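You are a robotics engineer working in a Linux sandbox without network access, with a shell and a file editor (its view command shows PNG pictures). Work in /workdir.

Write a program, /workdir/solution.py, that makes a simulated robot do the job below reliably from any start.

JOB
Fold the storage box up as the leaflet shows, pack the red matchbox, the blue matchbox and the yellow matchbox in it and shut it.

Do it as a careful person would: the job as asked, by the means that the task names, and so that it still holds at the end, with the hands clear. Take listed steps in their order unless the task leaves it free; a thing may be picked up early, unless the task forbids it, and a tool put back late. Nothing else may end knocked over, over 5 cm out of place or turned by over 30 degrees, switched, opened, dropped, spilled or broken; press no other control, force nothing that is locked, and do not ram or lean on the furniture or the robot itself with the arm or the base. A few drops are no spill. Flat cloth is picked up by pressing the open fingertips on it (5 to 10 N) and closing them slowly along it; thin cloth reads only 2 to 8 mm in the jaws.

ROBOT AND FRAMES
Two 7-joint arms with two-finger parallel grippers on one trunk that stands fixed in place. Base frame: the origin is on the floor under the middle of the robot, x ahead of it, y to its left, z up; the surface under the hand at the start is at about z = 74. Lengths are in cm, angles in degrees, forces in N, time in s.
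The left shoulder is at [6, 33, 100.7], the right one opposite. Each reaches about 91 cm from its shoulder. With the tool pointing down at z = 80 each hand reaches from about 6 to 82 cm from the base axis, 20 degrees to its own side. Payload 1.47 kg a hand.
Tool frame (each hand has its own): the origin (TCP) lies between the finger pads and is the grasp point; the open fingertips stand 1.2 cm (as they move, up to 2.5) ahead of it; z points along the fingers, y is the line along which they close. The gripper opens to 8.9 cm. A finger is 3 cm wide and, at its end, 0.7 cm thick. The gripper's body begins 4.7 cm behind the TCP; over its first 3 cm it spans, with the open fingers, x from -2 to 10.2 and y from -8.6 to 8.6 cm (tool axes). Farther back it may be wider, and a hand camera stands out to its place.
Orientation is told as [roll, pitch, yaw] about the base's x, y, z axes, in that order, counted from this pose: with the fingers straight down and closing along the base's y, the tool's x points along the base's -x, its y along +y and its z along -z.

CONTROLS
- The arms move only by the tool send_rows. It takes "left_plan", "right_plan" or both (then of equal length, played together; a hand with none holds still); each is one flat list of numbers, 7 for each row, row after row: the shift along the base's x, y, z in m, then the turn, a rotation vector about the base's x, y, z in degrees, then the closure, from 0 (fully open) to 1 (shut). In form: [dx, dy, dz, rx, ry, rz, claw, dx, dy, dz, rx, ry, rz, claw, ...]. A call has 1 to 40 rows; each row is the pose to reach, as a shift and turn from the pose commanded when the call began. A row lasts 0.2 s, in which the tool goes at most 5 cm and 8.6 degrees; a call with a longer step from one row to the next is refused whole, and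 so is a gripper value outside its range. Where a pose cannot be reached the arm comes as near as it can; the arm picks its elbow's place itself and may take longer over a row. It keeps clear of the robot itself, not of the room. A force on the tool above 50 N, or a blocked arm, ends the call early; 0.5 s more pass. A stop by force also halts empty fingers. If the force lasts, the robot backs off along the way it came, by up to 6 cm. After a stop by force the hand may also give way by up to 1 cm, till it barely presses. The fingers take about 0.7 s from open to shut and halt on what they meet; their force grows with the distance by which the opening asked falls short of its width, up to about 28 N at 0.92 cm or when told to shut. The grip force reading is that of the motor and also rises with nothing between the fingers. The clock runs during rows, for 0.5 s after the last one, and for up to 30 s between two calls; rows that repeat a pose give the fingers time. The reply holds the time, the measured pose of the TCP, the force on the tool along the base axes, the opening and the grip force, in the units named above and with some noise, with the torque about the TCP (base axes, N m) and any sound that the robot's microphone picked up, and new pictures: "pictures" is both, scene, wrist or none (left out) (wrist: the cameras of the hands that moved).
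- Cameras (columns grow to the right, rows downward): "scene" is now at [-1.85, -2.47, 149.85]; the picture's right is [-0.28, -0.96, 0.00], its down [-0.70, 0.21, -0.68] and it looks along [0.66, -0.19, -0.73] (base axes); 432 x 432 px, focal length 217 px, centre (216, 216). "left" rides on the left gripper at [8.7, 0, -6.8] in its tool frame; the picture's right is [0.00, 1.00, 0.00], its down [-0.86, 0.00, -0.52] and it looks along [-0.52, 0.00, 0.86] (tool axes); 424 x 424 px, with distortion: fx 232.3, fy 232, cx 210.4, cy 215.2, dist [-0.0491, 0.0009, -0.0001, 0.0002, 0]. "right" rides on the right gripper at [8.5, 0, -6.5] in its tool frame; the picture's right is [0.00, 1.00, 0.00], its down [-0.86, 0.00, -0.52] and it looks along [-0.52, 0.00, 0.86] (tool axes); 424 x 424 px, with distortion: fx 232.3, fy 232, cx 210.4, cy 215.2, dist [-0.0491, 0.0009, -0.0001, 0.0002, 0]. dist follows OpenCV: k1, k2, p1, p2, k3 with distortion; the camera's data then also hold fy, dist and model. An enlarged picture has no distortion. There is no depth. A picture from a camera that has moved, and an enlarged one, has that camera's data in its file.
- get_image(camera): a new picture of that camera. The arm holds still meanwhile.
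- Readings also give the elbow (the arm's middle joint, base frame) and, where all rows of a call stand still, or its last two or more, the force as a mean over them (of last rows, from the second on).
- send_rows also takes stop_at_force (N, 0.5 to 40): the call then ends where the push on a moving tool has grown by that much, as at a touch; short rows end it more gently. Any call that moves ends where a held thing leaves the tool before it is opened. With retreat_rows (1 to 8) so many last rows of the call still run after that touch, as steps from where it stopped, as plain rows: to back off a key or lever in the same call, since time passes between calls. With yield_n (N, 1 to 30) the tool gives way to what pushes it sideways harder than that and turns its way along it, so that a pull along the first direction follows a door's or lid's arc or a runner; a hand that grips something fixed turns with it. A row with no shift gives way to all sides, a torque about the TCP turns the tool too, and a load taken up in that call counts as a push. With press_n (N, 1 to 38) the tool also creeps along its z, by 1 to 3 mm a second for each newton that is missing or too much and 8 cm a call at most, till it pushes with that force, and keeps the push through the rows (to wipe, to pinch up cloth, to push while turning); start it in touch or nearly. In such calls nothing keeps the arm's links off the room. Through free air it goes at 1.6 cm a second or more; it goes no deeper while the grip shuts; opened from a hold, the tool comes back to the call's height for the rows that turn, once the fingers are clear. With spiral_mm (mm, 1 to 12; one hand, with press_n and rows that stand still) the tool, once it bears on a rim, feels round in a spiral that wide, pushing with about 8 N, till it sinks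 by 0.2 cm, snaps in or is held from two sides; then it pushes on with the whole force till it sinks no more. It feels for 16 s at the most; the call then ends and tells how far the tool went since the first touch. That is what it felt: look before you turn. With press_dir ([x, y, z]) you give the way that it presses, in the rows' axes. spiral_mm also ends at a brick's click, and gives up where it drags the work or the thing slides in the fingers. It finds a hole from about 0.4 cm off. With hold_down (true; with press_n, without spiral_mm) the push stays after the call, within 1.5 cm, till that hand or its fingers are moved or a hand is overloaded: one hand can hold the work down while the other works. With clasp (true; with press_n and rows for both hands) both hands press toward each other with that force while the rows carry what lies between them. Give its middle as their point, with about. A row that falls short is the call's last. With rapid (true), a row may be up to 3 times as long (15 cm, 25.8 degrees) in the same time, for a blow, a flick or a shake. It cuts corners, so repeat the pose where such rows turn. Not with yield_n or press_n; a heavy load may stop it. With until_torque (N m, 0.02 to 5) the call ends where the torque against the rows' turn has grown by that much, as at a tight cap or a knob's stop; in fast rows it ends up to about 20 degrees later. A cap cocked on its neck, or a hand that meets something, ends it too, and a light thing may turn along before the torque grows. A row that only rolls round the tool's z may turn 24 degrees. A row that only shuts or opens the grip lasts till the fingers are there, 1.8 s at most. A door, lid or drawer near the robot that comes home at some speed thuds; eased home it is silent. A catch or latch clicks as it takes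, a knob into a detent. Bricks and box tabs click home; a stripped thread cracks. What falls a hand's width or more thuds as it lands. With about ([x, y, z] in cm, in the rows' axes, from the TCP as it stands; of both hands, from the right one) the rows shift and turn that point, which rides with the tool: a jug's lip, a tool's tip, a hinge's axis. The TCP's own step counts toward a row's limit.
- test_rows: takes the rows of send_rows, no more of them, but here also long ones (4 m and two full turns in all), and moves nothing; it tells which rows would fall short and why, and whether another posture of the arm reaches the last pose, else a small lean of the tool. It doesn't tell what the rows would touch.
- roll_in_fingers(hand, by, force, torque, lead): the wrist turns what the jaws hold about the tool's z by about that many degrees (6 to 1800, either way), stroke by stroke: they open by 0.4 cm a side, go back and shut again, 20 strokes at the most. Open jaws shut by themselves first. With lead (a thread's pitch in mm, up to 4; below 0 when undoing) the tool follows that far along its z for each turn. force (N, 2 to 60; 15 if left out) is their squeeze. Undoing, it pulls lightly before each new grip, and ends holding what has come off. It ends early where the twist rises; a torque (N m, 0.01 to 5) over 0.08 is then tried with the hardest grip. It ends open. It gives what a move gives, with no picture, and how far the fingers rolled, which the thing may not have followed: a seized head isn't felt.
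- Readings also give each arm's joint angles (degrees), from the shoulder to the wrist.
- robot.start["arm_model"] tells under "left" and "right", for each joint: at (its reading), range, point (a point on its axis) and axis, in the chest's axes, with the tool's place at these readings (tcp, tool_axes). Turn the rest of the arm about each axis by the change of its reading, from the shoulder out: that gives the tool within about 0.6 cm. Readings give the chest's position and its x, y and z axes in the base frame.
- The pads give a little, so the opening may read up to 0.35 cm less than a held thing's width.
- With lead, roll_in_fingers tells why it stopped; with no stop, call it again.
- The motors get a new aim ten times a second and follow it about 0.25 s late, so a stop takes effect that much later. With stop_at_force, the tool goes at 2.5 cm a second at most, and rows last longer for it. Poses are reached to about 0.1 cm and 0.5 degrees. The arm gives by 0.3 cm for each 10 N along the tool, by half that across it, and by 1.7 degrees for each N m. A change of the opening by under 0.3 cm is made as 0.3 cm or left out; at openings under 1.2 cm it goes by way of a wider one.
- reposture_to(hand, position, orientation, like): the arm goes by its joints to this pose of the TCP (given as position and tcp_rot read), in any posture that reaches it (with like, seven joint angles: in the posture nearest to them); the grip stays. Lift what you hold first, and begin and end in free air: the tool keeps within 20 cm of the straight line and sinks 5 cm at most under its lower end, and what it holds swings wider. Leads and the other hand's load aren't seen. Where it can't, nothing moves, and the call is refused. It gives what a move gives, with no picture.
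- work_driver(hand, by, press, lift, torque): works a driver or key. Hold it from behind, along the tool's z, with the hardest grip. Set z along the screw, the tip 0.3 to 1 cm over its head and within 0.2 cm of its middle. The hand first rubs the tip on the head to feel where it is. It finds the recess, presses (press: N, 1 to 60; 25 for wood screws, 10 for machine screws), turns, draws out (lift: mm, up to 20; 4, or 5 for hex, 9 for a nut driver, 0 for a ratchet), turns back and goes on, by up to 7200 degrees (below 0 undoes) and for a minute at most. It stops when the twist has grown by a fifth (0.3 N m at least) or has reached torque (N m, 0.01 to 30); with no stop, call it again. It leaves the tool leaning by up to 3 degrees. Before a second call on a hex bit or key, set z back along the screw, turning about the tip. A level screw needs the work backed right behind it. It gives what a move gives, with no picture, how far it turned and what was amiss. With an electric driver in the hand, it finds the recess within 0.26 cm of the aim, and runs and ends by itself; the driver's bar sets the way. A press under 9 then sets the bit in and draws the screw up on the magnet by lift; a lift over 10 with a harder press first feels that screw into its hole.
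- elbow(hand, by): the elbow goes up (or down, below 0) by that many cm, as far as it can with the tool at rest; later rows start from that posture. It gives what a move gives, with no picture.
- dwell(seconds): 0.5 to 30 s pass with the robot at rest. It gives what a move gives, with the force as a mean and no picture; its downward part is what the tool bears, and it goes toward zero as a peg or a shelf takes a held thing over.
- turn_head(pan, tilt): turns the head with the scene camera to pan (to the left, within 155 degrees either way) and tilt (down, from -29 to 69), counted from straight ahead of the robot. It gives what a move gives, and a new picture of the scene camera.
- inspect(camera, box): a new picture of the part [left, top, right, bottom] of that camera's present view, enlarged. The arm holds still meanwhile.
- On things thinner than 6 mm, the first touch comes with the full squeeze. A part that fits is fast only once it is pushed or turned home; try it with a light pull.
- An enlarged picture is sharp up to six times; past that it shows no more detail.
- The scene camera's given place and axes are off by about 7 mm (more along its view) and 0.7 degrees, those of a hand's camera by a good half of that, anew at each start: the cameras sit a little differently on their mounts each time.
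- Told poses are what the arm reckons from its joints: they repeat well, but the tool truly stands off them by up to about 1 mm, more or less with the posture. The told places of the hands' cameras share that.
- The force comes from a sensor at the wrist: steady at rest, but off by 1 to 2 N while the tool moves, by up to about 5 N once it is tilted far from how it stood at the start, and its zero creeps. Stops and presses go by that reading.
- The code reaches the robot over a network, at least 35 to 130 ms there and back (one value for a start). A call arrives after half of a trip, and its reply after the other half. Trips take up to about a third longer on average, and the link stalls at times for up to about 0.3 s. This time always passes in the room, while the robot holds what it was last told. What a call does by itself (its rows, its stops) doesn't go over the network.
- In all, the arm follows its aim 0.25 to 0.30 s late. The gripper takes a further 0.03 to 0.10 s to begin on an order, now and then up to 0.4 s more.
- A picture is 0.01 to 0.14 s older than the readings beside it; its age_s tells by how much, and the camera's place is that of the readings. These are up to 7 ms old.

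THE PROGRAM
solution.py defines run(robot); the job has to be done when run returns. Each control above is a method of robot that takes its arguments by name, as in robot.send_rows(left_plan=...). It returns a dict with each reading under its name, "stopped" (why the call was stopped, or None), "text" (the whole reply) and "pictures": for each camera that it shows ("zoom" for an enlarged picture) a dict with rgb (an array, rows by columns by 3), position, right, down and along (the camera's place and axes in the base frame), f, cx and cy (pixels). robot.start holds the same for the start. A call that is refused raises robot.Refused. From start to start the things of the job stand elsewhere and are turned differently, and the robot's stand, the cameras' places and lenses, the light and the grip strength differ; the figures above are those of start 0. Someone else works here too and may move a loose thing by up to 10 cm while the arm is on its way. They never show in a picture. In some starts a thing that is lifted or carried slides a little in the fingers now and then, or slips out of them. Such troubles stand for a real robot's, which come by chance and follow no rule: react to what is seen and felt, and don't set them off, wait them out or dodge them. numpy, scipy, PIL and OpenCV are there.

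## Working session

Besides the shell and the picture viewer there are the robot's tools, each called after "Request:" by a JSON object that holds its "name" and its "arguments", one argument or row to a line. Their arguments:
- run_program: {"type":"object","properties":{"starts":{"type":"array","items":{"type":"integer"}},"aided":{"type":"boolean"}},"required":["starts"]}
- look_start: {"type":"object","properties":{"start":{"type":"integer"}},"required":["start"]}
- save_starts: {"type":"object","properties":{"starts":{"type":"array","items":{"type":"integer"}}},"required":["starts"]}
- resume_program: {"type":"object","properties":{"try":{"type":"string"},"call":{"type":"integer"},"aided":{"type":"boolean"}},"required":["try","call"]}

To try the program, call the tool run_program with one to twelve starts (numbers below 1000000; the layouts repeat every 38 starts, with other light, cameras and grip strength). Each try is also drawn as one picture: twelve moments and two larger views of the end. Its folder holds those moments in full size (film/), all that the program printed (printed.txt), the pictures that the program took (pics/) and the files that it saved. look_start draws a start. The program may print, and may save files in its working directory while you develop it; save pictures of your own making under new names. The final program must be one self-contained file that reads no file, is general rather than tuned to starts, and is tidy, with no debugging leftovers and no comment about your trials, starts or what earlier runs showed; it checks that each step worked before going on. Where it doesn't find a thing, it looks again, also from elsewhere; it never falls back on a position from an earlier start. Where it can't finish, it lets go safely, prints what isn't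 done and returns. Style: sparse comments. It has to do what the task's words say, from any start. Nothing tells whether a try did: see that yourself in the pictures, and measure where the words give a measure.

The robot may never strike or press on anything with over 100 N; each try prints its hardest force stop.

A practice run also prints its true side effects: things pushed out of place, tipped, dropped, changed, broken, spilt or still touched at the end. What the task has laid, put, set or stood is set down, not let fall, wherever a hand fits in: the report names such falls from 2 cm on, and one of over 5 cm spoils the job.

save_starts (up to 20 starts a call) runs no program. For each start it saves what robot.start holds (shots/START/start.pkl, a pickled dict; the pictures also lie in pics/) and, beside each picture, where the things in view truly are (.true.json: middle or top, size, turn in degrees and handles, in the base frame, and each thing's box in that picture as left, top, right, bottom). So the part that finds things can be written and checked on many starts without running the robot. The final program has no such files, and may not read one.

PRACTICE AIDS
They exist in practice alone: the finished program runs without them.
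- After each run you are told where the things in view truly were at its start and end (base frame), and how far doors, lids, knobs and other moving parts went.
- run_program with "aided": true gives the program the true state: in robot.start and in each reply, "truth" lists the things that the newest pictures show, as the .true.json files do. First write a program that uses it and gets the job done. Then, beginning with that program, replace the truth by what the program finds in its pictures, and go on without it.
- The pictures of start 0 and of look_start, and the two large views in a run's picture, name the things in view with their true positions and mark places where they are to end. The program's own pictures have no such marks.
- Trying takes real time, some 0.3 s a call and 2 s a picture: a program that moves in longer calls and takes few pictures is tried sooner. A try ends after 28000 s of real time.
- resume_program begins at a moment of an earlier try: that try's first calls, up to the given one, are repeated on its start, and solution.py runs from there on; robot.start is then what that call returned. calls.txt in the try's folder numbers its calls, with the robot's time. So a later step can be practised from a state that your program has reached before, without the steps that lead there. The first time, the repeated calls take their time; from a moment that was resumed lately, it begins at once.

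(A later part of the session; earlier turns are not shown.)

```bash
cd /workdir; cat src/e_pack.py; cat src/y_aid.py src/t.py src/t2.py mk.sh
```

```text
class Packing(Bench):
    def reaches(self, *path):
        return 'short' not in self.robot.test_rows(**self.arms.plan('right', path))['text']

    def standing(self):
        return self.angles.get('back', 0) > 60

    def grips(self, colour, narrow=False):
        """Upright grips that keep the hand over the mat and clear of the other matchboxes and of the box."""
        (x, y, along), box, found = self.matchboxes[colour], self.box, []
        for quarter in range(-4, 5):
            yaw, size = wrap(along, 180) + 90 * quarter, MATCHBOX[1 - quarter % 2]
            q = vec(x, y, TABLE + 0.4, 0, 0, yaw, size + 2)
            if not -14 < yaw < 260 or narrow and quarter % 2 or stretch(q) > REACH:
                continue
            elbow = 5.3 + 0.37 * q[6]
            hand, fingers = ([q[:3] + tool_axes(q) @ (a, s * b, 0) for a, b in points for s in (1, -1)] for points in (
                ((10.9, 2.2), (1.5, elbow), (-1.5, elbow), (-5.5, 2.5)), [(a, q[6] / 2 + 1.0) for a in (-1.6, 0, 1.6)]))
            if any(p[1] > self.mat.left + 2 or p[0] > self.mat.back + 4 for p in hand):
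                continue
            if self.standing() and any(abs(box.local(p)[0]) < 14 and abs(box.local(p)[1]) < 8 for p in hand + fingers):
                continue
            if all(gap_to(m, p) > 0.3 for c, m in self.matchboxes.items() if c != colour for p in fingers):
                found.append((abs(yaw - (0 if narrow else 70)) + 60 * (quarter % 2) + 6 * max(bearing(q) + 8 - yaw, 0), q))
        return [q for _, q in sorted(found, key=lambda f: f[0])]

    def slide(self, colour, q, way):
        """Draws a matchbox the given way under the fingertips, which touch it at q."""
        arms = self.arms
        way = way * min(1, 9 / norm(way))
        self.travel(shifted(q, (*0.6 * way[:2], 7)), 24 if self.standing() else 14)
        arms.go('right', raised(q, 3))
        if arms.go('right', raised(q, -0.8), step=0.2, stop_at_force=1.5):
            arms.by('right', press_n=3, press_dir=[0, 0, -1], wait=2)
            arms.by('right', way * 1.08, step=0.6, press_n=3, press_dir=[0, 0, -1])
            self.matchboxes[colour][:2] += way[:2]
        arms.by('right', (0, 0, 2))
        arms.by('right', -7 * tool_axes(q)[:, 2])

    def draw_out(self, colour):
        """Slides a matchbox toward open ground, the hand leaning away from the box or from the mat's borders."""
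        mat, box = self.mat, self.box
        start = vec(*self.matchboxes[colour][:2], TABLE + MATCHBOX[2])
        p = box.local(start)
        if self.standing() and abs(p[0]) < 24 and abs(p[1]) < 16:
            return self.slide(colour, touching(box.pose(p, 24 * p[:2] / norm(p[:2]))), box.way(9 if p[0] > -9 else -9, 0, 0))
        goal = vec(min(start[0], mat.back - 6), min(start[1], mat.left - 5.5), start[2])
        while stretch(vec(*goal, 0, 0, 0, 0)) > REACH - 2.5 or norm(goal - start) < 3:
            goal[0] -= 0.5
        if start[0] > mat.back - 5.5 or start[1] < mat.left - 15:
            postures = [(*-30 * heading(yaw)[:2], yaw) for yaw in (60, 45, 30)]
        else:
            postures = [(-lean, -40 + lean / 4, 180) for lean in (0, 8, 16, 24, 30)]
        postures += [(-lean, -lean, 225) for lean in (30, 34, 38)]
        poses = [touching(vec(*start, *posture, 0)) for posture in postures]
        self.slide(colour, next((q for q in poses if stretch(q) < REACH), min(poses, key=stretch)), goal - start)

    def take(self, colour, narrow=False):
        """Grips the matchbox where it is seen last thing; returns its size between the fingers."""
        arms = self.arms
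        for attempt in range(12):
            grips = [q for q in self.grips(colour, narrow) if self.reaches(raised(q, 7), q)]
            if grips:
                q, before = grips[0], self.matchboxes[colour]
                if narrow:
                    q = vec(*q[:2], TABLE + 1.0, -LEAN * cos(q[5]), -LEAN * sin(q[5]), *q[5:])
                self.travel(raised(q, 5), 24 if attempt else 16)
                seen = self.spot(self.view(), colour, before, 4)
                change = self.matchboxes[colour] - before
                if seen and norm(change[:2]) < 1.2 and abs(wrap(change[2], 180)) < 12:
                    q += (*change[:2], 0, 0, 0, wrap(change[2], 180), 0)
                    if self.close_on(q):
                        return q[6] - 2
            else:
                self.locate(colour)
                if not any(self.reaches(raised(q, 7), q) for q in self.grips(colour, narrow)):
                    self.draw_out(colour)
            self.locate(colour)
        raise Trouble('the %s matchbox could not be gripped' % colour)

    def close_on(self, q):
        arms, size = self.arms, q[6] - 2
        arms.go('right', raised(q, 2.2))
        if not arms.go('right', q, step=0.5, stop_at_force=6):
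            arms.by('right', width=size - 0.6, wait=4)
            if self.holds(size):
                return True
            arms.by('right', width=size + 2, wait=2)
        arms.by('right', (0, 0, 5))
        return False

    def holds(self, size):
        return size - 0.45 < self.arms.width('right') < size + 0.35

    def carry(self, colour, size, *path):
        """Tells whether the matchbox came along; if not, looks where it lies."""
        arms = self.arms
        for q in (raised(arms.pose['right'], 2.4), *path):
            arms.go('right', q, step=3, until_lost=True)
            if not self.holds(size):
                self.matchboxes[colour][:2] = arms.pose['right'][:2]
                arms.by('right', width=size + 0.5, wait=2)
                arms.by('right', (0, 0, 8))
                self.locate(colour)
                return False
        return True

    def set_down(self, q, size, room):
        arms = self.arms
        arms.go('right', raised(q, -0.6), step=0.25, stop_at_force=3)
        arms.by('right', width=size + room, wait=3)

    def park(self, colour, place):
        arms = self.arms
        for _ in range(4):
            size = self.take(colour)
            q = arms.pose['right']
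            yaw = min((a for a in range(0, 181, 90) if (a % 180 == 0) == (size < 4.5)), key=lambda a: abs(a - q[5]))
            goal = vec(*place, q[2], 0, 0, yaw, q[6])
            side = vec(q[0], min(q[1], self.mat.left - 14), q[2] + 2.4, *q[3:])
            if self.carry(colour, size, side, raised(goal, 2.4)):
                self.set_down(goal, size, 2)
                arms.by('right', (0, 0, 5))
                if not self.spot(self.view(), colour, place, 4):
                    self.locate(colour)
                return
        raise Trouble('the %s matchbox keeps slipping' % colour)

    def slot(self):
        """X, Y and the height of a free place in the box; failing that, the top of a matchbox."""
        def room(x):
            rim = [self.box.at(x + a, -0.4 + b, 0) for a in (-2.5, 0, 2.5) for b in (-2.7, -1.3, 0, 1.3, 2.7)]
            return min([gap_to(self.matchboxes[c], p) for c in self.packed for p in rim] + [1])

        x = next((x for x in (-4.6, 4.6) if room(x) > 0.3), max(np.arange(-4.6, 4.7, 0.1), key=room))
        if room(x) > -0.25:
            return x, -0.4, 0
        x, y, _ = min((self.box.local(vec(*self.matchboxes[c][:2], 0)) for c in self.packed), key=lambda p: abs(p[1]))
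        return np.clip(x, -4.6, 4.6), np.clip(y, -1.5, 0.3), MATCHBOX[2]

    def put_in(self, colour):
        arms, box = self.arms, self.box
        self.rest(1, 0)
        size = self.take(colour, True)
        q, (x, y, z) = arms.pose['right'], self.slot()
        s = np.sign(box.local(q[:3])[0])
        goal = box.pose((x, y, z + q[2] - TABLE + THICK + abs(x) / 25), (-1.3 * x, -LEAN), 0, q[6])
        beside = box.pose((19 * s, -2, 3.4), (0, -LEAN), 0, q[6])
        if self.carry(colour, size, beside, shifted(beside, box.way(-5 * s, 0, 4.4)), shifted(goal, box.way(0, -0.8, 6.6 - z)),
                      shifted(goal, box.way(0, -0.3, 2.2))):
            self.set_down(goal, size, 0.5)
            arms.by('right', box.way(0, -1, 8), step=2)
            self.matchboxes[colour] = vec(*goal[:2], box.turned)

    def pack(self, colour):
        """Puts the matchbox in, till it is seen inside and clear of where the wings and the tuck go down."""
        for _ in range(7):
            x, y, along = self.matchboxes[colour]
            p, skew = self.box.local(vec(x, y, TABLE + THICK + MATCHBOX[2])), along - self.box.turned
            half = abs(vec((sin(skew), cos(skew)), (cos(skew), sin(skew)))) @ MATCHBOX[:2] / 2
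            way = np.clip(p[:2], half - (7.3, 4.6), (7.3, 9) - half) - p[:2]
            if abs(p[0]) > 8 or abs(p[1]) > HALF:
                self.put_in(colour)
            elif way.any():
                q = self.box.pose((p[0], min(p[1], 0.6), p[2] + 0.2), (-p[0], -LEAN))
                self.slide(colour, q, self.box.way(*(way + 0.5 * np.sign(way)), 0))
            else:
                self.packed.append(colour)
                return
            view = self.look()
            for c in self.packed:
                self.spot(view, c, self.box.origin, 6)
            if not self.spot(view, colour, self.matchboxes[colour], 8):
                self.locate(colour)
        raise Trouble('the %s matchbox did not come to lie in the box' % colour)


class Job(Folding, Packing):
    def work_place(self):
        """Where both hands reach the box and the left one stays clear of the things beside the mat."""
        mat = self.mat
        turned = np.clip(5 + 0.48 * (47 - mat.edge), 5, 15)
        x = max(mat.edge + 6.2 + 8.6 * sin(turned), 36.5)
        return Frame(x, min(-26 - 0.38 * (54 - x), mat.left - 21), turned)

    def clear_mat(self):
        """Sets the matchboxes aside on the right, those last that have to be slid out first."""
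        x, y, _ = self.work_place().origin
        for sliding in (False, True):
            colours = sorted(set(COLOURS) - set(self.parked), key=lambda c: self.matchboxes[c][1])
            if sliding and colours:
                self.bring(Frame(self.mat.edge + 8.5, self.mat.left - 24, 0), 2, 8)
            for colour in colours:
                if sliding or self.grips(colour):
                    self.park(colour, (x + 12 - 8 * len(self.parked), y - 37))
                    self.parked.append(colour)

    def attempt(self, step):
        """Tells whether the step ran through; if not, both hands let go."""
        try:
            step()
            return True
        except (Trouble, self.robot.Refused) as trouble:
            print('Letting go because %s.' % trouble)
        for hand in HAND.values():
            try:
                self.arms.draw_back(hand)
            except (Trouble, self.robot.Refused) as trouble:
                print('Not clear yet because %s.' % trouble)
        return False

    def persist(self, step):
        """Gives a step that fails a second go, after a new look at the box."""
        self.arms.clicks = 0
        return self.attempt(step) or (self.mat is None or self.attempt(self.look)) and self.attempt(step)

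    def fold(self, step, expected, slack):
        """Repeats the step till the folds are seen to stand within slack degrees of what is expected."""
        for _ in range(3):
            self.move_box()
            self.attempt(step)
            self.look(expected)
            if all(self.angles[name] > angle - slack for name, angle in expected.items()):
                return
        raise Trouble('the fold does not stay')

    def raise_front(self):
        """The front wall is raised from below, where it overhangs the table's edge."""
        self.bring(Frame(max(self.mat.edge + 6.5, 30), self.mat.left - 16, 0), 0.5, 4)
        self.front_wall()

    def move_box(self):
        """Takes the box by its front wall, where that stands free, to the work place."""
        if self.angles.get('front', 0) < 74 or self.angles.get('lid', 0) > 10:
            return
        goal = self.work_place()
        for _ in range(4):
            if norm(self.box.origin - goal.origin) < 2 and abs(self.box.turned - goal.turned) < 3.5:
                return
            self.attempt(partial(self.carry_box, goal))
            self.look()
        raise Trouble('the box could not be moved')

    def lock(self, s):
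        """Repeats the roll till both tabs have clicked; a wall that isn't locked may stand or spring out again."""
        def assume(**parts):
            self.angles.update({HAND[s] + ' ' + part.replace('_', ' '): angle for part, angle in parts.items()})

        for _ in range(3):
            if not self.clicked():
                self.move_box()
                self.attempt(partial(self.inner_wall, s))
            assume(outer=90, top=90, inner=90, front_ear=90, back_ear=90)
            if self.clicked():
                return self.look()
            if not self.attempt(self.look):
                assume(outer=46, top=58, inner=38)
                self.look()
        raise Trouble('the tabs do not go into their slots')

    def close_lid(self):
        self.angles['tuck'] = 88
        self.fold(self.shut, {'lid': 90}, 5)

    def steps(self):
        def fold(name, step, s, angle, slack):
            return 'fold the ' + name, lambda: self.fold(lambda: step(*s), {name: angle}, slack)

        return [('find the things', self.survey), ('set the matchboxes aside', self.clear_mat),
                fold('front', self.raise_front, (), 86, 12), fold('back', self.back_wall, (), 82, 12),
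                *[fold(HAND[s] + ' back ear', self.back_ear, (s,), 85, 16) for s in (-1, 1)],
                *[fold(HAND[s] + ' front ear', self.front_ear, (s,), 86, 16) for s in (-1, 1)],
                *[fold(HAND[s] + ' outer', self.outer_wall, (s,), 47, 18) for s in (1, -1)],
                *[('lock the %s wall' % HAND[s], partial(self.lock, s)) for s in (-1, 1)],
                *[('pack the %s matchbox' % colour, partial(self.pack, colour)) for colour in COLOURS],
                fold('right wing', self.wing, (1,), 92, 8), fold('tuck', self.tuck, (), 62, 12), fold('left wing', self.wing, (-1,), 92, 8),
                ('shut the lid', self.close_lid)]


def run(robot):
    job = Job(robot)
    steps = job.steps()
    for k, (_, step) in enumerate(steps):
        if not job.persist(step):
            print('Not done: %s.' % ', '.join(name for name, _ in steps[k:]))
            return
    print('The box is folded, packed and shut.')
TAGS = 'survey park front back beL beR feL feR outR outL inL inR pack1 pack2 pack3 wingR tuck wingL shut'.split()
def watch(spy, job):
    view, measure, spot = job.view, job.measure, job.spot
    def saved():
        v = view()
        pickle.dump(dict(tag=spy.tag, pics=[v.picture], truth=dict(spy.truth), angles=spy.angles(spy.n), mount=job.mount, gains=job.gains, box=freeze(job.box), known=dict(job.angles), expected=spy.__dict__.get('expected')), open('look_%03d.pkl' % spy.n, 'wb'))
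        return v
    def measured(expected=None):
        n = spy.n; spy.expected = expected
        try: return measure(expected)
        finally:
            spy.expected = None
            if 'storage box' in spy.truth:
                t, A = spy.frame(), spy.angles(n)
                spy.tell('@', spy.n, spy.tag, 'box', job.box.origin[:2].round(1), '%.0f' % job.box.turned, 'err', (job.box.origin - t.origin)[:2].round(1), '%.0f' % (job.box.turned - t.turned),
                         ' '.join('%s=%.0f/%s' % (SHORT[k], a, '%.0f' % A[SHORT[k]] if SHORT[k] in A else '?') for k, a in job.angles.items()))
    def spotted(v, colour, near, half):
        ok = spot(v, colour, near, half); t = spy.truth.get(colour + ' matchbox')
        if t: spy.tell('@', spy.n, spy.tag, 'spot', colour, ok, 'true', t['centre'], t['yaw'], t['tilt'], *(['err', (job.matchboxes[colour][:2] - t['centre'][:2]).round(2), '%.0f' % wrap(job.matchboxes[colour][2] - t['yaw'], 180)] if ok else []))
        return ok
    job.view, job.measure, job.spot = saved, measured, spotted
def run(robot):
    state = STATE and min(STATE, key=lambda s: norm(pickle.load(open('/workdir/runs/%s/state_%d.pkl' % s, 'rb'))['pose']['right'][:2] - robot.start['right_position'][:2]))
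    spy, job = begin(robot, state); watch(spy, job)
    steps = job.steps(); attempt = job.attempt
    def logged(step):
        def inner():
            try: step()
            except (Trouble, robot.Refused): print('!', spy.n, spy.tag, end=' '); spy.tell('!!', traceback.format_exc()); raise
        return attempt(inner)
    job.attempt = logged
    for k in range(spy.step, TAGS.index(TO) + 1):
        mark(spy, TAGS[k], k)
        if not job.persist(steps[k][1]):
            print('STOP', spy.n, TAGS[k])
            if job.box: spy.snap()
            break
        if k == 0 and 'glue pot' in spy.truth:
            x, y = spy.truth['glue pot']['centre'][:2]; m = job.mat
            spy.tell('@ mat err', (vec(m.edge, m.back, m.left, m.right) - (x - 21.5, x + 17.5, y - 6.2, y - 56.5)).round(1), 'mount', job.mount, 'gains', job.gains, 'box', (job.box.origin - spy.frame().origin).round(2), job.box.turned - spy.frame().turned,
                     *[(c, (job.matchboxes[c][:2] - spy.truth[c + ' matchbox']['centre'][:2]).round(1)) for c in COLOURS if c + ' matchbox' in spy.truth])
    mark(spy, 'end', k + 1); print('end', spy.n, TAGS[k], 't%.0f' % job.arms.last['t'])
STATE, TO = None, 'shut'
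def run(robot):
    spy, job = midway(robot, [('060_start16', 337), ('060_start19', 436)])
    s = -1 if spy.tag == 'inL' else 1
    arms, box, hand = job.arms, job.box, HAND[s]; S = hand[0].upper()
    def say(t):
        A = spy.angles(); o, w, i = A[S + 'OW'], A[S + 'WT'], A[S + 'IW']
        x = 8.57 + 5.43 * cos(o) + 0.47 * cos(o + w) + 5.4 * cos(o + w + i); z = .085 + 5.43 * sin(o) + 0.47 * sin(o + w) + 5.26 * sin(o + w + i)
        T = spy.frame(); p, ax = arms.measured(hand); tip = T.local(p + ax[:, 2] * tip_ahead(arms.width(hand)))
        print(t, o, w, i, 'foot %.2f %.2f' % (x, z), 'w', arms.width(hand), 'tip', tip, 'F', (arms.force(hand) @ box.axes).round(1), extra(arms.last)[-20:])
    say('start')
    for lean in (0, -2):
        arms.go(hand, side_jaws(box, s, 8.35 - 0.75, 1.2, lean, 1.5), wait=1)
        arms.by(hand, width=0, wait=5); say('lean %d' % lean)
        arms.by(hand, width=1.5, wait=3); say('  open')
    arms.by(hand, (0, 0, 6.5))
    arms.go(hand, side_jaws(box, s, 8.2, 7, 0, 0, 5), wait=2)
    arms.by(hand, (0, 0, -2), step=0.2, stop_at_force=10); say('top')
    arms.by(hand, (0, 0, 3))
#!/bin/sh
cat src/[a-e]*_*.py src/x_dbg.py "$@" > solution.py
```

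```bash
cd /workdir; cat src/b1_card.py src/b2_see.py
```

```text
# ---------------------------------------------------------------- the card

THICK, HALF = 0.17, 5.35


def mirrored(half):
    return half + [(-x, y) for x, y in half[::-1]]


def make_panels():
    """name: parent, the way from its crease outward, the crease's place along that way, flat outline."""
    notch = [(1.05 * cos(a), -10.7 + 1.05 * sin(a)) for a in (0, 30, 60)]
    corner = [(5.13 + 2.2 * cos(a), 23.95 + 2.2 * sin(a)) for a in (0, 30, 60, 90)]
    panels = {'floor': (None, None, 0, mirrored([(8.57, -5.35), (8.57, 5.35)])),
              'front': ('floor', (0, -1), 5.35, mirrored([(8.35, -5.35), (8.35, -10.7)] + notch)),
              'back': ('floor', (0, 1), 5.35, mirrored([(8.35, 5.35), (8.35, 10.8)])),
              'lid': ('back', (0, 1), 10.8, mirrored([(7.8, 10.8), (7.8, 21.2)])),
              'tuck': ('lid', (0, 1), 21.2, mirrored([(7.33, 21.2)] + corner))}
    ear = [(8.35, 10.47), (10.9, 10.47), (13.33, 9.0), (13.33, 5.95), (12.98, 5.6), (8.35, 5.6)]
    wing = [(7.8, 11.0), (9.3, 11.6), (11, 13.3), (12.35, 15.4), (12.35, 19.25), (7.8, 20.8)]
    for s, side in HAND.items():
        for name, parent, crease, outline in (
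                ('front ear', 'front', 8.35, [(x, -y) for x, y in ear]), ('back ear', 'back', 8.35, ear), ('wing', 'lid', 7.8, wing),
                ('outer', 'floor', 8.57, [(8.57, -5.4), (14, -5.4), (14, 5.4), (8.57, 5.4)]),
                ('top', side + ' outer', 14, [(14, -5.1), (14.47, -5.1), (14.47, 5.1), (14, 5.1)]),
                ('inner', side + ' top', 14.47, [(14.47, -4.85), (19.73, -4.85), (19.73, 4.85), (14.47, 4.85)])):
            panels[side + ' ' + name] = parent, (s, 0), crease, [(s * x, y) for x, y in outline]
    return panels


PANELS = make_panels()


def folded(angles):
    """Each panel's turn and shift from the flat blank, in the box frame."""
    placed = {}
    for name, (parent, way, crease, _) in PANELS.items():
        if parent is None:
            placed[name] = np.eye(3), np.zeros(3)
            continue
        a, (x, y) = np.radians(angles.get(name, 0)), way
        cross = np.array([[0, 0, -x], [0, 0, -y], [x, y, 0]])
        fold = np.eye(3) + np.sin(a) * cross + (1 - np.cos(a)) * cross @ cross
        hinge, (axes, shift) = vec(x * crease, y * crease, THICK / 2), placed[parent]
        placed[name] = axes @ fold, shift + axes @ (hinge - fold @ hinge)
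    return placed

# ---------------------------------------------------------------- seeing

def outline_marks():
    """Points along every panel's outline as [panel, x, y, inward x, inward y], and a map of the flat blank."""
    marks, flat = [], np.full((1000, 1000), -1, np.int8)
    for k, (*_, outline) in enumerate(PANELS.values()):
        corners = np.array(outline, float)
        cv2.fillPoly(flat, [np.int32(16 * (corners * 16 + 499.5))], k, shift=4)
        sense = np.sign(cv2.contourArea(np.float32(corners), True))
        for a, b in zip(corners, np.roll(corners, -1, 0)):
            n, (x, y) = int(norm(b - a) / 0.45), (b - a) / max(norm(b - a), 1e-9)
            marks += [(k, *(a + (b - a) * i / n), -sense * y, sense * x) for i in range(1, n)]
    return np.array(marks), flat


MARKS, FLAT = outline_marks()
CARD, GREEN = vec(1.21, 1.01, 0.78), vec(-0.93, 1.07, 0.07)
TINTS = dict(red=(-2, 16, 0.45, 1), yellow=(47, 11, 0.56, 1), blue=(218, 20, 0.35, 1), green=(155, 35, 0.2, 1), pale=(0, 180, 0, 0.4))


class View:
    """A picture and its camera; mount is how far that sits shifted and turned from where it is told to be."""

    def __init__(self, picture, mount=np.zeros(6), gains=1):
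        self.picture, self.rgb = picture, np.float32(picture['rgb'] * gains)
        self.focal, self.centre = vec(picture['f'], picture.get('fy', picture['f'])), vec(picture['cx'], picture['cy']) - 0.5
        self.bend = picture.get('dist', (0, 0))[:2]
        self.usable = np.zeros(self.rgb.shape[:2], np.float32)
        self.usable[3:-3, 3:-3] = 1
        if 'dist' in picture:
            self.usable[372:] = self.usable[232:, :150] = self.usable[232:, 268:] = 0
        self.remount(mount)

    def remount(self, mount):
        axes = np.array([self.picture[k] for k in ('right', 'down', 'along')], float).T
        self.position, self.axes = self.picture['position'] + axes @ mount[:3], axes @ turn(*mount[3:])

    def stretched(self, xy):
        square = np.minimum((xy ** 2).sum(-1, keepdims=True), 4)
        return 1 + self.bend[0] * square + self.bend[1] * square ** 2

    def project(self, points):
        p = (points - self.position) @ self.axes
        xy = p[..., :2] / np.maximum(p[..., 2:], 1e-3)
        return xy * self.stretched(xy) * self.focal + self.centre

    def rays(self, pixels):
        xy = seen = (pixels - self.centre) / self.focal
        for _ in range(5):
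            xy = seen / self.stretched(xy)
        return np.column_stack([xy, np.ones(len(xy))]) @ self.axes.T

    def sample(self, pixels):
        """The colours at a grid of pixels, and whether each is clear of the hand and the picture's border."""
        pixels = np.float32(pixels.clip(-9, 999))
        return [cv2.remap(image, pixels, None, cv2.INTER_LINEAR) for image in (self.rgb, self.usable)]

    def from_above(self, centre, half, scale, z):
        x, y = np.meshgrid(*[c + np.arange(-half * scale, half * scale + 1) / scale for c in centre[:2]])
        rgb, usable = self.sample(self.project(np.stack([x, y, np.full_like(x, z)], -1)))
        return rgb * (usable[..., None] > 0.99), x, y


def tinted(rgb, name):
    middle, within, least, most = TINTS[name]
    hue, saturation, value = cv2.split(cv2.cvtColor(rgb / 255, cv2.COLOR_RGB2HSV))
    return np.float32((abs(wrap(hue - middle)) <= within) & (saturation >= least) & (saturation <= most) & (value > 0.05))


def best_match(layers, scale, turns):
    """Slides and turns patterns over their maps; gives the best sum of mean values, its row, column and turn."""
    best = (-np.inf,)
    for a in turns:
        total = 0
        for image, weight, pattern, half in layers:
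            x, y = np.meshgrid(*[np.arange(-int(half * scale), int(half * scale) + 1) / scale] * 2)
            kernel = np.float32(pattern(x * cos(a) + y * sin(a), y * cos(a) - x * sin(a)))
            total = total + weight * cv2.filter2D(image, -1, kernel / kernel.sum(), borderType=cv2.BORDER_CONSTANT)
        row, column = np.unravel_index(total.argmax(), total.shape)
        best = max(best, (total[row, column], row, column, a))
    return best


def flat_panel(x, y):
    return FLAT[np.clip(y * 16 + 500, 0, 999).astype(int), np.clip(x * 16 + 500, 0, 999).astype(int)]


def find_mat(views, near):
    """The borders of the green mat under the blank: edge (the table's, in front of it), back, left and right."""
    maps = [view.from_above(near, 55, 4, TABLE) for view in views]
    (_, x, y), green = maps[0], np.uint8(sum(tinted(rgb, 'green') for rgb, _, _ in maps) > 0)
    parts, count = ndimage.label(cv2.morphologyEx(green, cv2.MORPH_OPEN, np.ones((5, 5))))
    keep = [k for k in range(1, count + 1) if (parts == k).sum() > 400 and np.hypot(x - near[0], y - near[1])[parts == k].min() < 24]
    if not keep:
        raise Trouble('the mat was not found')
    (front, back), (right, left) = (np.percentile(v[np.isin(parts, keep)], (0.2, 99.8)) for v in (x, y))
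    return SimpleNamespace(edge=front - 1.6, back=back, left=left, right=right)


def find_matchbox(view, mat, colour, near, half, labelled=True):
    """[x, y, yaw of the long side] of the matchbox by its label and frame, or, lying face down, by its colour alone."""
    def rectangle(outer, inner=(-1, -1)):
        def within(u, v, size):
            return np.clip(0.5 + 8 * np.minimum(size[0] / 2 - abs(u), size[1] / 2 - abs(v)), 0, 1)
        return lambda u, v: within(u, v, outer) - within(u, v, inner)

    turns = np.arange(0, 180, 12)
    for scale in (4, 12):
        rgb, x, y = view.from_above(near, half + 5, scale, TABLE + MATCHBOX[2] - 0.4 * (not labelled))
        paint, pale = tinted(rgb, colour), tinted(rgb, 'pale')
        if colour == 'blue':  # the neighbouring mat is blue, too
            paint[y > mat.left - 1] = 0
        if labelled:
            layers = [(paint, 0.5, rectangle(MATCHBOX, LABEL), 3.5), (pale, 0.5, rectangle(LABEL), 3.5),
                      (paint, -0.35, rectangle(MATCHBOX + 3, MATCHBOX + 1), 5.5)]
        else:
            layers = [(paint, 1, rectangle(MATCHBOX), 3.5), (paint, -0.4, rectangle(MATCHBOX + 1.6, MATCHBOX), 4.5),
                      (paint, -0.8, rectangle(MATCHBOX + 3.6, MATCHBOX + 1.6), 6)]
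        score, row, column, along = best_match(layers, scale, turns)
        near, half, turns = (x[row, column], y[row, column]), 1, along + np.arange(-9, 10, 1.5)
    back, left = (mat.back + 10, mat.left + 20) if labelled else (mat.back, mat.left)
    front = mat.edge - (2 if near[1] > mat.right else 16)  # the side table runs on toward the robot
    return vec(*near, along) if score > 0.68 and front < near[0] < back and near[1] < left else None


def placed(box, angles):
    """The panels' turns and shifts in the base frame; a barely raised back wall leaves the lid lying and the floor tipped."""
    axes, shifts = map(np.array, zip(*folded(angles).values()))
    back = angles.get('back', 0)
    tipped = box.axes @ turn(-back * (back < 32), 0, 0)
    return tipped @ axes, box.at(0, HALF, 0) + (shifts - (0, HALF, 0)) @ tipped.T


def carried(axes, shifts, marks, offset=0, height=THICK / 2):
    panel = marks[:, 0].astype(int)
    flat = np.column_stack([marks[:, 1:3] + offset, np.full(len(marks), height)])
    return np.einsum('nij,nj->ni', axes[panel], flat) + shifts[panel]


def panel_at(view, axes, shifts, pixels):
    """Which panel the camera would see at each pixel; -1 for none."""
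    start, ways = np.einsum('kij,ki->kj', axes, view.position - shifts)[:, None], view.rays(pixels) @ axes
    depth = (THICK / 2 - start[..., 2]) / (ways[..., 2] + 1e-9)
    hit = start + depth[..., None] * ways
    depth[(flat_panel(hit[..., 0], hit[..., 1]) != np.arange(len(axes))[:, None]) | (depth < 0)] = np.inf
    return np.where(np.isfinite(depth.min(0)), depth.argmin(0), -1)


def find_box(view, guess, angles, half, turns):
    """The rough place of the box: card within its outline as the camera sees it, and mat around that."""
    rgb, x, y = view.from_above(guess.origin, half, 1.5, TABLE)
    warmth = np.clip(1 + 12 * (rgb[..., 0] - rgb[..., 1]) / (rgb.mean(2) + 8), -1, 1) * rgb.any(2)
    u, v = np.mgrid[-36:36:0.5, -36:36:0.5]
    ground = guess.origin + np.stack([-v, u, 0 * u], -1).reshape(-1, 3) @ guess.axes.T
    card = panel_at(view, *placed(guess, angles), view.project(ground)).reshape(u.shape) >= 0
    layers = [(warmth, weight, lambda u, v, mask=mask: ndimage.map_coordinates(mask, (2 * u + 72, 2 * v + 72), order=0), 32)
              for weight, mask in ((0.5, card), (-0.5, ndimage.binary_dilation(card, iterations=6) & ~card))]
    score, row, column, turned = best_match(layers, 1.5, guess.turned + turns)
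    return Frame(x[row, column], y[row, column], turned) if score > 0.3 else None


def card_gains(views, box):
    """The gains for red, green and blue that take the camera's colour cast off the flat blank."""
    points = carried(*placed(box, {}), MARKS, MARKS[:, 3:])[None]
    seen = np.concatenate([rgb[usable > 0.99] for rgb, usable in (view.sample(view.project(points)) for view in views)])
    seen = seen[seen.sum(1) >= np.median(seen.sum(1))]
    return CARD / np.median(seen / seen.mean(1, keepdims=True), 0)


def find_edges(view, box, angles, reach):
    """The outline points that should show, each with its normal and the best edge within reach pixels along that."""
    axes, shifts = placed(box, angles)
    pixels, ahead, inward, face = (view.project(carried(axes, shifts, MARKS, *at)) for at in (
        (), (0.1 * MARKS[:, :2:-1] * (1, -1),), (0.1 * MARKS[:, 3:],), (0, THICK)))
    normals = (ahead - pixels)[:, ::-1] * (1, -1)
    normals *= (np.sign(((pixels - inward) * normals).sum(1)) / (norm(normals, axis=1) + 1e-9))[:, None]
    own, (inner, outer) = MARKS[:, 0].astype(int), (panel_at(view, axes, shifts, pixels + k * normals) for k in (-0.8, 0.8))
    rim = outer < 0
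    shows = (inner == own) & (rim | (abs((axes[own, :, 2] * axes[outer, :, 2]).sum(1)) < 0.85))
    thickness = abs(((face - pixels) * normals).sum(1)) * rim
    offsets = np.arange(-reach - 2.5, reach + 2.6, 0.5)
    rgb, usable = view.sample(pixels[:, None] + (offsets + thickness[:, None])[..., None] * normals[:, None])
    light = ndimage.uniform_filter1d(rgb.mean(2), 9, axis=1) + 8
    greener, brighter = (ndimage.gaussian_filter1d(rgb @ mix, 1.8, axis=1, order=1) / light for mix in (GREEN, (0.33,) * 3))
    shading, green = np.tanh(abs(brighter) / 0.06), rgb @ GREEN > 0.2 * light
    strength = np.where(rim[:, None], np.maximum(np.tanh(greener / 0.04), 0.75 * shading * (greener > -0.012) * ~green), shading)[:, 4:-4]
    offsets, rows = offsets[4:-4], np.arange(len(MARKS))
    crest = (strength >= np.roll(strength, 1, 1)) & (strength >= np.roll(strength, -1, 1))
    peak = ((strength + crest) * (1 - 0.15 * abs(offsets) / reach))[:, 1:-1].argmax(1) + 1
    before, top, after = (strength[rows, peak + k] for k in (-1, 0, 1))
    shift = offsets[peak] + np.clip(0.25 * (after - before) / np.maximum(2 * top - before - after, 1e-3), -0.5, 0.5)
    keep = shows & (usable.min(1) > 0.99)
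    return SimpleNamespace(marks=MARKS[keep], normals=normals[keep], rim=rim[keep], shift=shift[keep], strength=top[keep],
                           pixels=(pixels + shift[:, None] * normals)[keep], on_mat=green[keep, :3].all(1))


def fit(views, box, angles, free, reaches, mount=None):
    """Moves the box and its free folds (and, given a mount, the camera) till the outlines lie on the pictures' edges."""
    first = vec(*box.origin[:2], box.turned, *[angles.get(name, 0) for name in free], *([] if mount is None else mount))
    doubt = vec(2, 2, 6, *[4] * len(free), *([] if mount is None else (0.4, 0.4, 0.8, 0.4, 0.4, 0.4)))

    def state(x):
        for view in views * (mount is not None):
            view.remount(x[-6:])
        return Frame(*x[:3]), {**angles, **dict(zip(free, x[3:]))}

    def errors(x):
        axes, shifts = placed(*state(x))
        return np.concatenate([((view.project(carried(axes, shifts, e.marks)) - e.pixels) * e.normals).sum(1) for view, e in zip(views, edges)])

    x = first
    for reach in reaches:
        edges = [find_edges(view, *state(x), reach) for view in views]
        trust = np.concatenate([e.strength ** 2 * np.where(e.rim, 1, 0.4 * (reach < 4)) for e in edges])
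        error = errors(x)
        slope = np.column_stack([(errors(x + 0.01 * step) - error) / 0.01 for step in np.diag(doubt)])
        change = np.zeros(len(x))
        for scale in np.geomspace(reach, reach / 5, 6):
            weighted = slope.T * trust / (1 + ((error + slope @ change) / scale) ** 2) ** 2
            change = np.linalg.solve(weighted @ slope + np.eye(len(x)), (first - x) / doubt - weighted @ error)
        x = x + change * doubt
    return (*state(x), x[-6:])


def borne_out(view, box, angles):
    edges = find_edges(view, box, angles, 1.5)
    return len(edges.rim) > 60 and edges.strength.mean() > 0.5 and edges.on_mat[edges.rim].mean() < 0.15


def best_angle(view, box, angles, name):
    def score(a):
        edges = find_edges(view, box, {**angles, name: a}, 1.5)
        return (edges.strength - 0.45 - edges.on_mat).sum() + 4 * (abs(a - angles[name]) < 7)

    return max(range(-4, 105, 2 if name in ('back', 'lid') else 4), key=score)


def measure_box(view, box, angles, doubtful=()):
    """The place and the folds of the box, or None; the doubtful folds are tried over their whole range."""
    locked = [side for side in HAND.values() if angles.get(side + ' inner') == 90]
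    free = [name for name in angles if name.split()[0] not in locked or 'wing' in name]
    for _ in range(2):
        box, found, _ = fit([view], box, angles, [name for name in free if name == 'back'], (10, 6, 3))
        for name in doubtful:
            found[name] = best_angle(view, box, found, name)
        box, found, _ = fit([view], box, found, free, (3, 2.5, 2))
        if borne_out(view, box, found):
            return box, found
        box = find_box(view, box, angles, 40, np.arange(-32, 33, 4)) or box
    return None
```

```bash
cd /workdir; cat src/x_dbg.py; for s in 23 25 28; do echo == $s; ls runs/069_start$s; cat runs/069_start$s/printed.txt | head -30; wc -l runs/069_start$s/calls.txt; done; head -5 runs/069_start23/calls.txt | cut -c1-300
```

```text
import pickle, os, time, traceback
np.set_printoptions(precision=2, suppress=True, linewidth=200)
KNOWN = ('t:', 'left_', 'right_', 'chest', 'head pan')
NAMES = dict(FW='front', BW='back', L='lid', TF='tuck', **{h[0].upper() + k: h + ' ' + v for h in ('left', 'right') for k, v in dict(FE='front ear', BE='back ear', OW='outer', WT='top', IW='inner', LW='wing').items()})
SHORT = {v: k for k, v in NAMES.items()}
def extra(r): return " ".join(l.replace("the force on the tool changed by as much as was asked; the commanded pose now lies on the row's line, as far along as the tool got", "touch") for l in r["text"].split("\n") if not l.startswith(KNOWN) and "joints allow" not in l and "stops so far" not in l)[:260]
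def short(n): return ''.join(w[0] for w in n[12:].split()).upper()
class Spy:
    def __init__(s, robot, n=0):
        s.r, s.n, s.start, s.Refused, s.truth, s.log, s.seen, s.tag = robot, n, robot.start, robot.Refused, {}, [], {}, ''
        s.out = open('trace.txt', 'w'); s.job = None; s.joints = []; s.note(robot.start)
    def note(s, r):
        for t in r.get('truth', []) or []: s.truth[t['name']] = t; s.seen[t['name']] = s.n
    def tell(s, *a): s.out.write(' '.join(map(str, a)) + '\n'); s.out.flush()
    def __getattr__(s, name):
        f = getattr(s.r, name)
        def call(**kw):
            s.n += 1; r = f(**kw); s.note(r); e = extra(r)
            if name == 'send_rows':
                h = 'left' if 'left_plan' in kw else 'right'
                F = s.job.box if s.job and s.job.box else Frame(0, 0, 90)
                ax = Rotation.from_euler('xyz', r[h + '_tcp_rot'], degrees=True).as_matrix() @ DOWN
                tip = r[h + '_position'] + ax[:, 2] * tip_ahead(r[h + '_grip_width'])
                s.tell('%d %s t%.0f %s tip%s F%s w%.2f %s' % (s.n, s.tag, r['t'], h[0], F.local(tip).round(1), (r[h + '_wrist_force'] @ F.axes).round(1), r[h + '_grip_width'], s.news() + e[-90:]))
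                s.joints.append((s.n, s.tag, h, r[h + '_joint angles'], r[h + '_elbow'], tip, ax))
                if e.strip() and not e.endswith('touch') and 'left the tool' not in e: s.tell('!!', s.n, s.tag, h[0], e)
            if name == 'reposture_to': s.tell('%d %s t%.0f reposture %s %s %s' % (s.n, s.tag, r['t'], kw['hand'], r[kw['hand'] + '_joint angles'], e))
            return r
        return call
    def angles(s, since=0): return {short(k): t['now'] for k, t in s.truth.items() if 'now' in t and k.startswith('storage box') and s.seen[k] >= since}
    def news(s):
        a = s.angles(); t = s.truth.get('storage box'); old = s.__dict__.setdefault('old', {})
        if t: a.update(x=t['centre'][0] * 5, y=t['centre'][1] * 5, yaw=t['yaw'] + 90, tilt=t['tilt'])
        d = {k: v for k, v in a.items() if abs(v - old.get(k, 0)) > .9}; old.update(d)
        out = ' '.join('%s=%.1f' % (k, v / 5) if k in 'xy' else '%s=%.0f' % (k, v) for k, v in d.items()) + ' '
        for c in COLOURS:
            t = s.truth.get(c + ' matchbox')
            if t:
                v = vec(*t['centre'], t['yaw'] / 20, t['tilt'] / 20)
                if norm(v - old.get(c, 0)) > .25: old[c] = v; out += '%s%s/%.0f/%.0f ' % (c[0], t['centre'], t['yaw'], t['tilt'])
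        return out
    def frame(s):
        t = s.truth['storage box']; return Frame(t['centre'][0], t['centre'][1], t['yaw'] + 90)
    def snap(s, c=None, half=42):
        pic = SCENE; c = s.job.box.origin + vec(2, 0, 3) if c is None else c
        d = c - pic['position']; z = d @ pic['along']
        u, v = pic['cx'] + pic['f'] * (d @ pic['right']) / z, pic['cy'] + pic['f'] * (d @ pic['down']) / z
        return s.inspect(camera='scene', box=[int(u - half), int(v - half), int(u - half) + 2 * half, int(v - half) + 2 * half])
SCENE = {}
def freeze(v): return ('F', *v.origin[:2], v.turned) if isinstance(v, Frame) else v
def thaw(v): return Frame(*v[1:]) if isinstance(v, tuple) and len(v) == 4 and isinstance(v[0], str) and v[0] == 'F' else v
def begin(robot, state=None):
    spy = Spy(robot); job = Job(spy); spy.job = job
    if state:
        d = pickle.load(open('/workdir/runs/%s/state_%d.pkl' % state, 'rb')); spy.n = state[1]; spy.step = d.pop('step')
        SCENE.update(d.pop('scene')); spy.truth.update({**d.pop('truth'), **spy.truth}); spy.seen = {k: 0 for k in spy.truth}; job.arms.pose = d.pop('pose')
        for k, v in d.items(): setattr(job, k, thaw(v))
    else: spy.step = 0; SCENE.update({k: v for k, v in robot.start['pictures']['scene'].items() if k != 'rgb'})
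    rows = job.arms.rows
    def logged(hand, path, *a):
        out = rows(hand, path, *a); spy.log += [(spy.n + 1, spy.tag, hand, q) for q in out]; return out
    job.arms.rows = logged
    return spy, job
def mark(spy, tag, step):
    job = spy.job; spy.tag = tag
    d = {k: freeze(v) for k, v in vars(job).items() if k not in ('robot', 'arms') and not callable(v)}
    pickle.dump(dict(d, pose=job.arms.pose, scene=SCENE, truth=spy.truth, step=step), open('state_%d.pkl' % spy.n, 'wb'))
    pickle.dump(spy.joints, open('joints.pkl', 'wb')); pickle.dump(spy.log, open('poses.pkl', 'wb'))
    spy.tell('#', spy.n, tag, 't%.0f' % job.arms.last['t'])
def midway(robot, runs):
    """Resumes inside a step: runs = [(folder, call)]."""
    def last(run, call):
        J = [j for j in pickle.load(open('/workdir/runs/%s/joints.pkl' % run, 'rb')) if j[0] <= call and j[2] == 'right']
        return norm(vec(*J[-1][3]) - robot.start['right_joint angles'])
    run, call = min(runs, key=lambda r: last(*r))
    n = max(k for k in (int(f[6:-4]) for f in os.listdir('/workdir/runs/' + run) if f.startswith('state_')) if k <= call)
    spy, job = begin(robot, (run, n)); spy.n = call; spy.tag = TAGS[spy.step]
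    for k, tag, hand, q in pickle.load(open('/workdir/runs/%s/poses.pkl' % run, 'rb')):
        if k <= call: job.arms.pose[hand] = q
    watch(spy, job)
    return spy, job
== 23
calls.txt
film
film.png
pics
printed.txt
solution.py
Letting go because a move of the left hand was stopped by force.
Letting go because the front wall is not in the fingers.
Letting go because the front wall is not in the fingers.
Letting go because the front wall is not in the fingers.
Letting go because the box could not be moved.
Letting go because the front wall is not in the fingers.
Letting go because the front wall is not in the fingers.
Letting go because the front wall is not in the fingers.
Letting go because the front wall is not in the fingers.
Letting go because the box could not be moved.
Not done: fold the left wing, shut the lid.
628 runs/069_start23/calls.txt
== 25
calls.txt
film
film.png
pics
printed.txt
solution.py
Letting go because the left hand could not reach its pose.
Letting go because the left hand could not reach its pose.
Letting go because the left hand could not reach its pose.
Letting go because the fold does not stay.
Letting go because the left hand could not reach its pose.
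Letting go because the left hand could not reach its pose.
Letting go because the left hand could not reach its pose.
Letting go because the fold does not stay.
Not done: fold the front, fold the back, fold the left back ear, fold the right back ear, fold the left front ear, fold the right front ear, fold the right outer, fold the left outer, lock the left wall, lock the right wall, pack the blue matchbox, pack the red matchbox, pack the yellow matchbox, fold the right wing, fold the tuck, fold the left wing, shut the lid.
270 runs/069_start25/calls.txt
== 28
calls.txt
film
film.png
pics
printed.txt
solution.py
Letting go because the lid is not in the fingers.
Letting go because the lid is not in the fingers.
Letting go because the lid is not in the fingers.
Letting go because the fold does not stay.
Letting go because the lid is not in the fingers.
Letting go because the lid is not in the fingers.
Letting go because the lid is not in the fingers.
Letting go because the fold does not stay.
Not done: fold the tuck, fold the left wing, shut the lid.
578 runs/069_start28/calls.txt
1 0.8 s send_rows
2 2.5 s reposture_to
3 4.8 s send_rows
4 4.9 s get_image
5 6.6 s send_rows
```

```bash
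cd /workdir; for s in 23 28; do echo == $s; grep -n -v send_rows runs/069_start$s/calls.txt | tail -42 | cut -d: -f2 | tr '\n' ';'; echo; ls runs/069_start$s/pics | tr '\n' ' ' | sed 's/[0-9]*_[a-z]*.json//g'; done; cat mont.py
```

```text
== 23
237 449.5 s reposture_to;255 484.2 s get_image;259 495.7 s reposture_to;273 523.7 s reposture_to;277 529.2 s get_image;283 538.7 s reposture_to;296 562.0 s get_image;315 593.5 s get_image;319 603.6 s reposture_to;335 634.1 s reposture_to;339 640.0 s get_image;343 647.6 s reposture_to;355 673.2 s reposture_to;378 718.1 s get_image;382 728.9 s reposture_to;409 776.9 s get_image;413 782.4 s test_rows;414 782.4 s test_rows;416 784.8 s get_image;431 807.1 s get_image;435 811.2 s test_rows;436 811.3 s test_rows;438 813.5 s get_image;453 834.9 s get_image;457 839.0 s test_rows;458 839.1 s test_rows;460 841.2 s get_image;475 864.0 s get_image;486 889.8 s dwell;493 900.2 s get_image;509 928.3 s get_image;525 954.5 s get_image;527 956.2 s get_image;538 973.4 s get_image;550 993.7 s get_image;562 1013.0 s get_image;574 1032.3 s get_image;579 1038.2 s get_image;591 1058.0 s get_image;603 1077.3 s get_image;615 1096.8 s get_image;627 1118.8 s get_image;
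 000_left.png  000_right.png  000_scene.png  004_right.png  016_right.png  018_right.png  023_right.png  036_right.png  039_right.png  049_right.png  052_right.png  064_right.png  069_right.png  082_right.png  085_right.png  093_right.png  095_right.png  107_right.png  109_right.png  120_right.png  125_right.png  137_right.png  139_right.png  149_right.png  158_right.png  183_right.png  198_right.png  242_right.png  268_right.png  296_right.png  320_right.png  340_right.png  360_right.png  386_right.png  427_right.png  459_right.png  466_right.png  482_right.png  489_right.png  505_right.png  512_right.png  527_right.png  546_right.png  563_right.png  579_right.png  581_right.png  593_right.png  605_right.png  617_right.png  630_right.png  635_right.png  647_right.png  660_right.png  672_right.png  684_right.png == 28
189 391.7 s reposture_to;207 428.4 s get_image;211 439.7 s reposture_to;225 468.9 s reposture_to;229 475.3 s get_image;235 485.5 s reposture_to;248 510.5 s get_image;267 544.3 s get_image;271 554.9 s reposture_to;287 588.8 s reposture_to;291 595.3 s get_image;295 604.2 s reposture_to;307 632.7 s reposture_to;332 678.4 s get_image;335 685.2 s reposture_to;339 694.8 s reposture_to;345 706.7 s reposture_to;371 750.6 s get_image;375 754.8 s test_rows;376 755.0 s test_rows;378 757.5 s get_image;393 781.5 s get_image;397 785.8 s test_rows;398 786.0 s test_rows;400 788.4 s get_image;415 812.6 s get_image;419 817.0 s test_rows;420 817.1 s test_rows;422 819.5 s get_image;437 842.3 s get_image;448 869.0 s dwell;455 880.6 s get_image;468 914.8 s get_image;481 934.6 s get_image;494 957.5 s get_image;507 980.3 s get_image;512 987.0 s get_image;525 1005.9 s get_image;538 1028.9 s get_image;551 1051.5 s get_image;564 1070.4 s get_image;577 1094.1 s get_image;
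 000_left.png  000_right.png  000_scene.png  005_right.png  008_right.png  010_right.png  016_right.png  029_right.png  035_right.png  048_right.png  050_right.png  060_right.png  063_right.png  075_right.png  079_right.png  091_right.png  094_right.png  105_right.png  132_right.png  147_right.png  192_right.png  219_right.png  247_right.png  271_right.png  291_right.png  312_right.png  337_right.png  381_right.png  421_right.png  429_right.png  444_right.png  451_right.png  467_right.png  474_right.png  490_right.png  508_right.png  522_right.png  536_right.png  549_right.png  562_right.png  568_right.png  581_right.png  594_right.png  608_right.png  621_right.png  635_right.png import sys
from PIL import Image, ImageDraw
def mont(files, out, cols=3, size=None):
    ims=[Image.open(f).convert('RGB') for f in files]
    if size: ims=[i.resize((size,int(size*i.height/i.width)),Image.LANCZOS) for i in ims]
    w=max(i.width for i in ims); h=max(i.height for i in ims)
    rows=(len(ims)+cols-1)//cols
    M=Image.new('RGB',(w*cols,h*rows))
    for k,i in enumerate(ims):
        d=ImageDraw.Draw(i); d.text((3,3),'/'.join(files[k].split('/')[-3:])[-34:],fill=(255,255,0))
        M.paste(i,((k%cols)*w,(k//cols)*h))
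    M.save(out)
if __name__=='__main__':
    mont(sys.argv[4:], sys.argv[1], int(sys.argv[2]), int(sys.argv[3]) or None)
```

View /workdir/runs/069_start23/film.png

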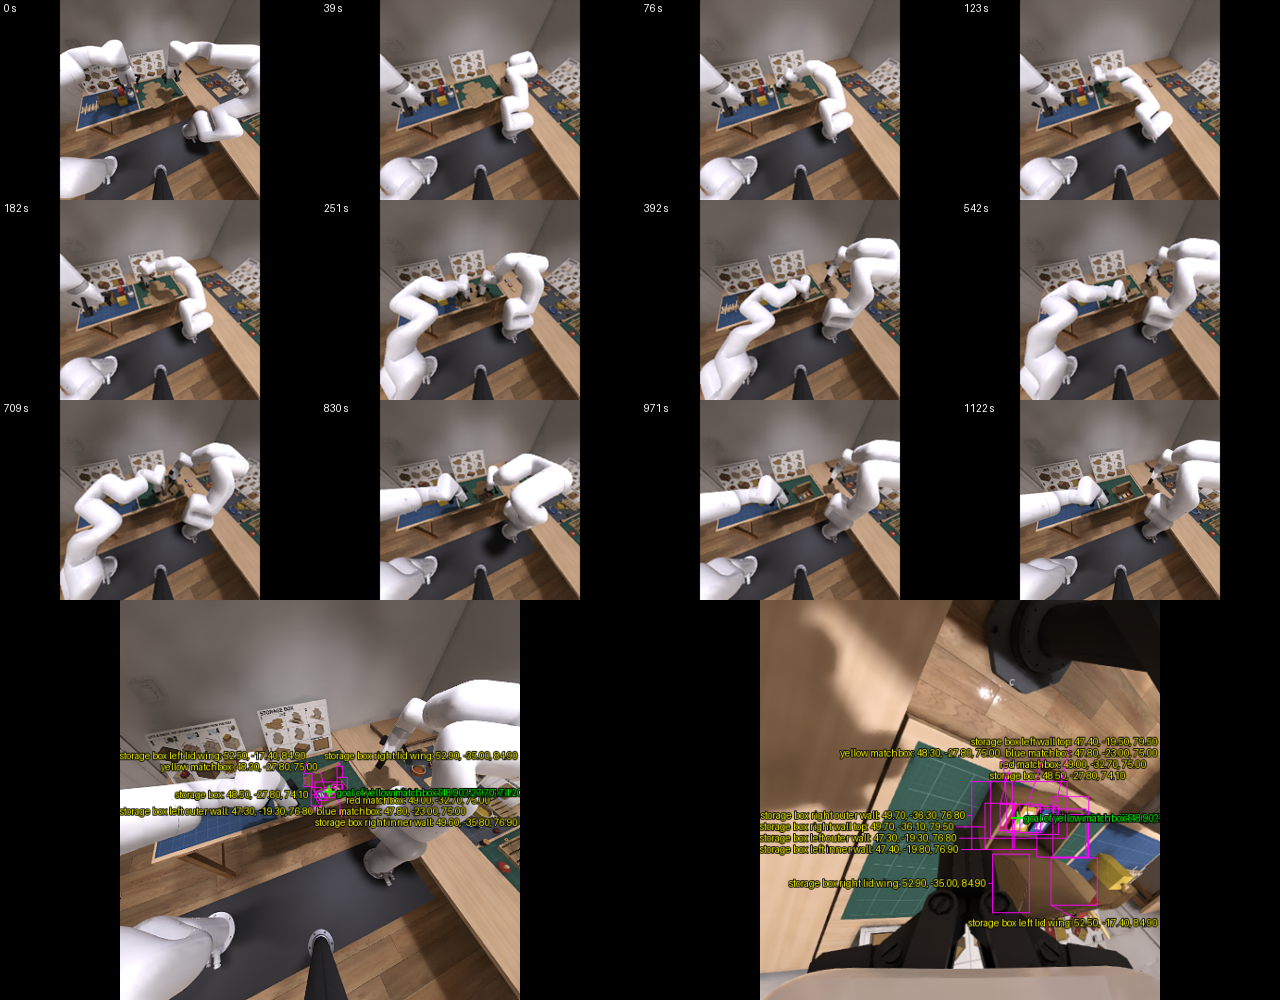

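```bash
cd /workdir; d=runs/069_start23/pics; e=runs/069_start28/pics; python mont.py tmp/a.png 4 400 $d/527_right.png $d/546_right.png $d/563_right.png $d/579_right.png $d/581_right.png $d/593_right.png $e/474_right.png $e/490_right.png $e/508_right.png $e/522_right.png $e/536_right.png $e/568_right.png
```

```text
(no output)
```

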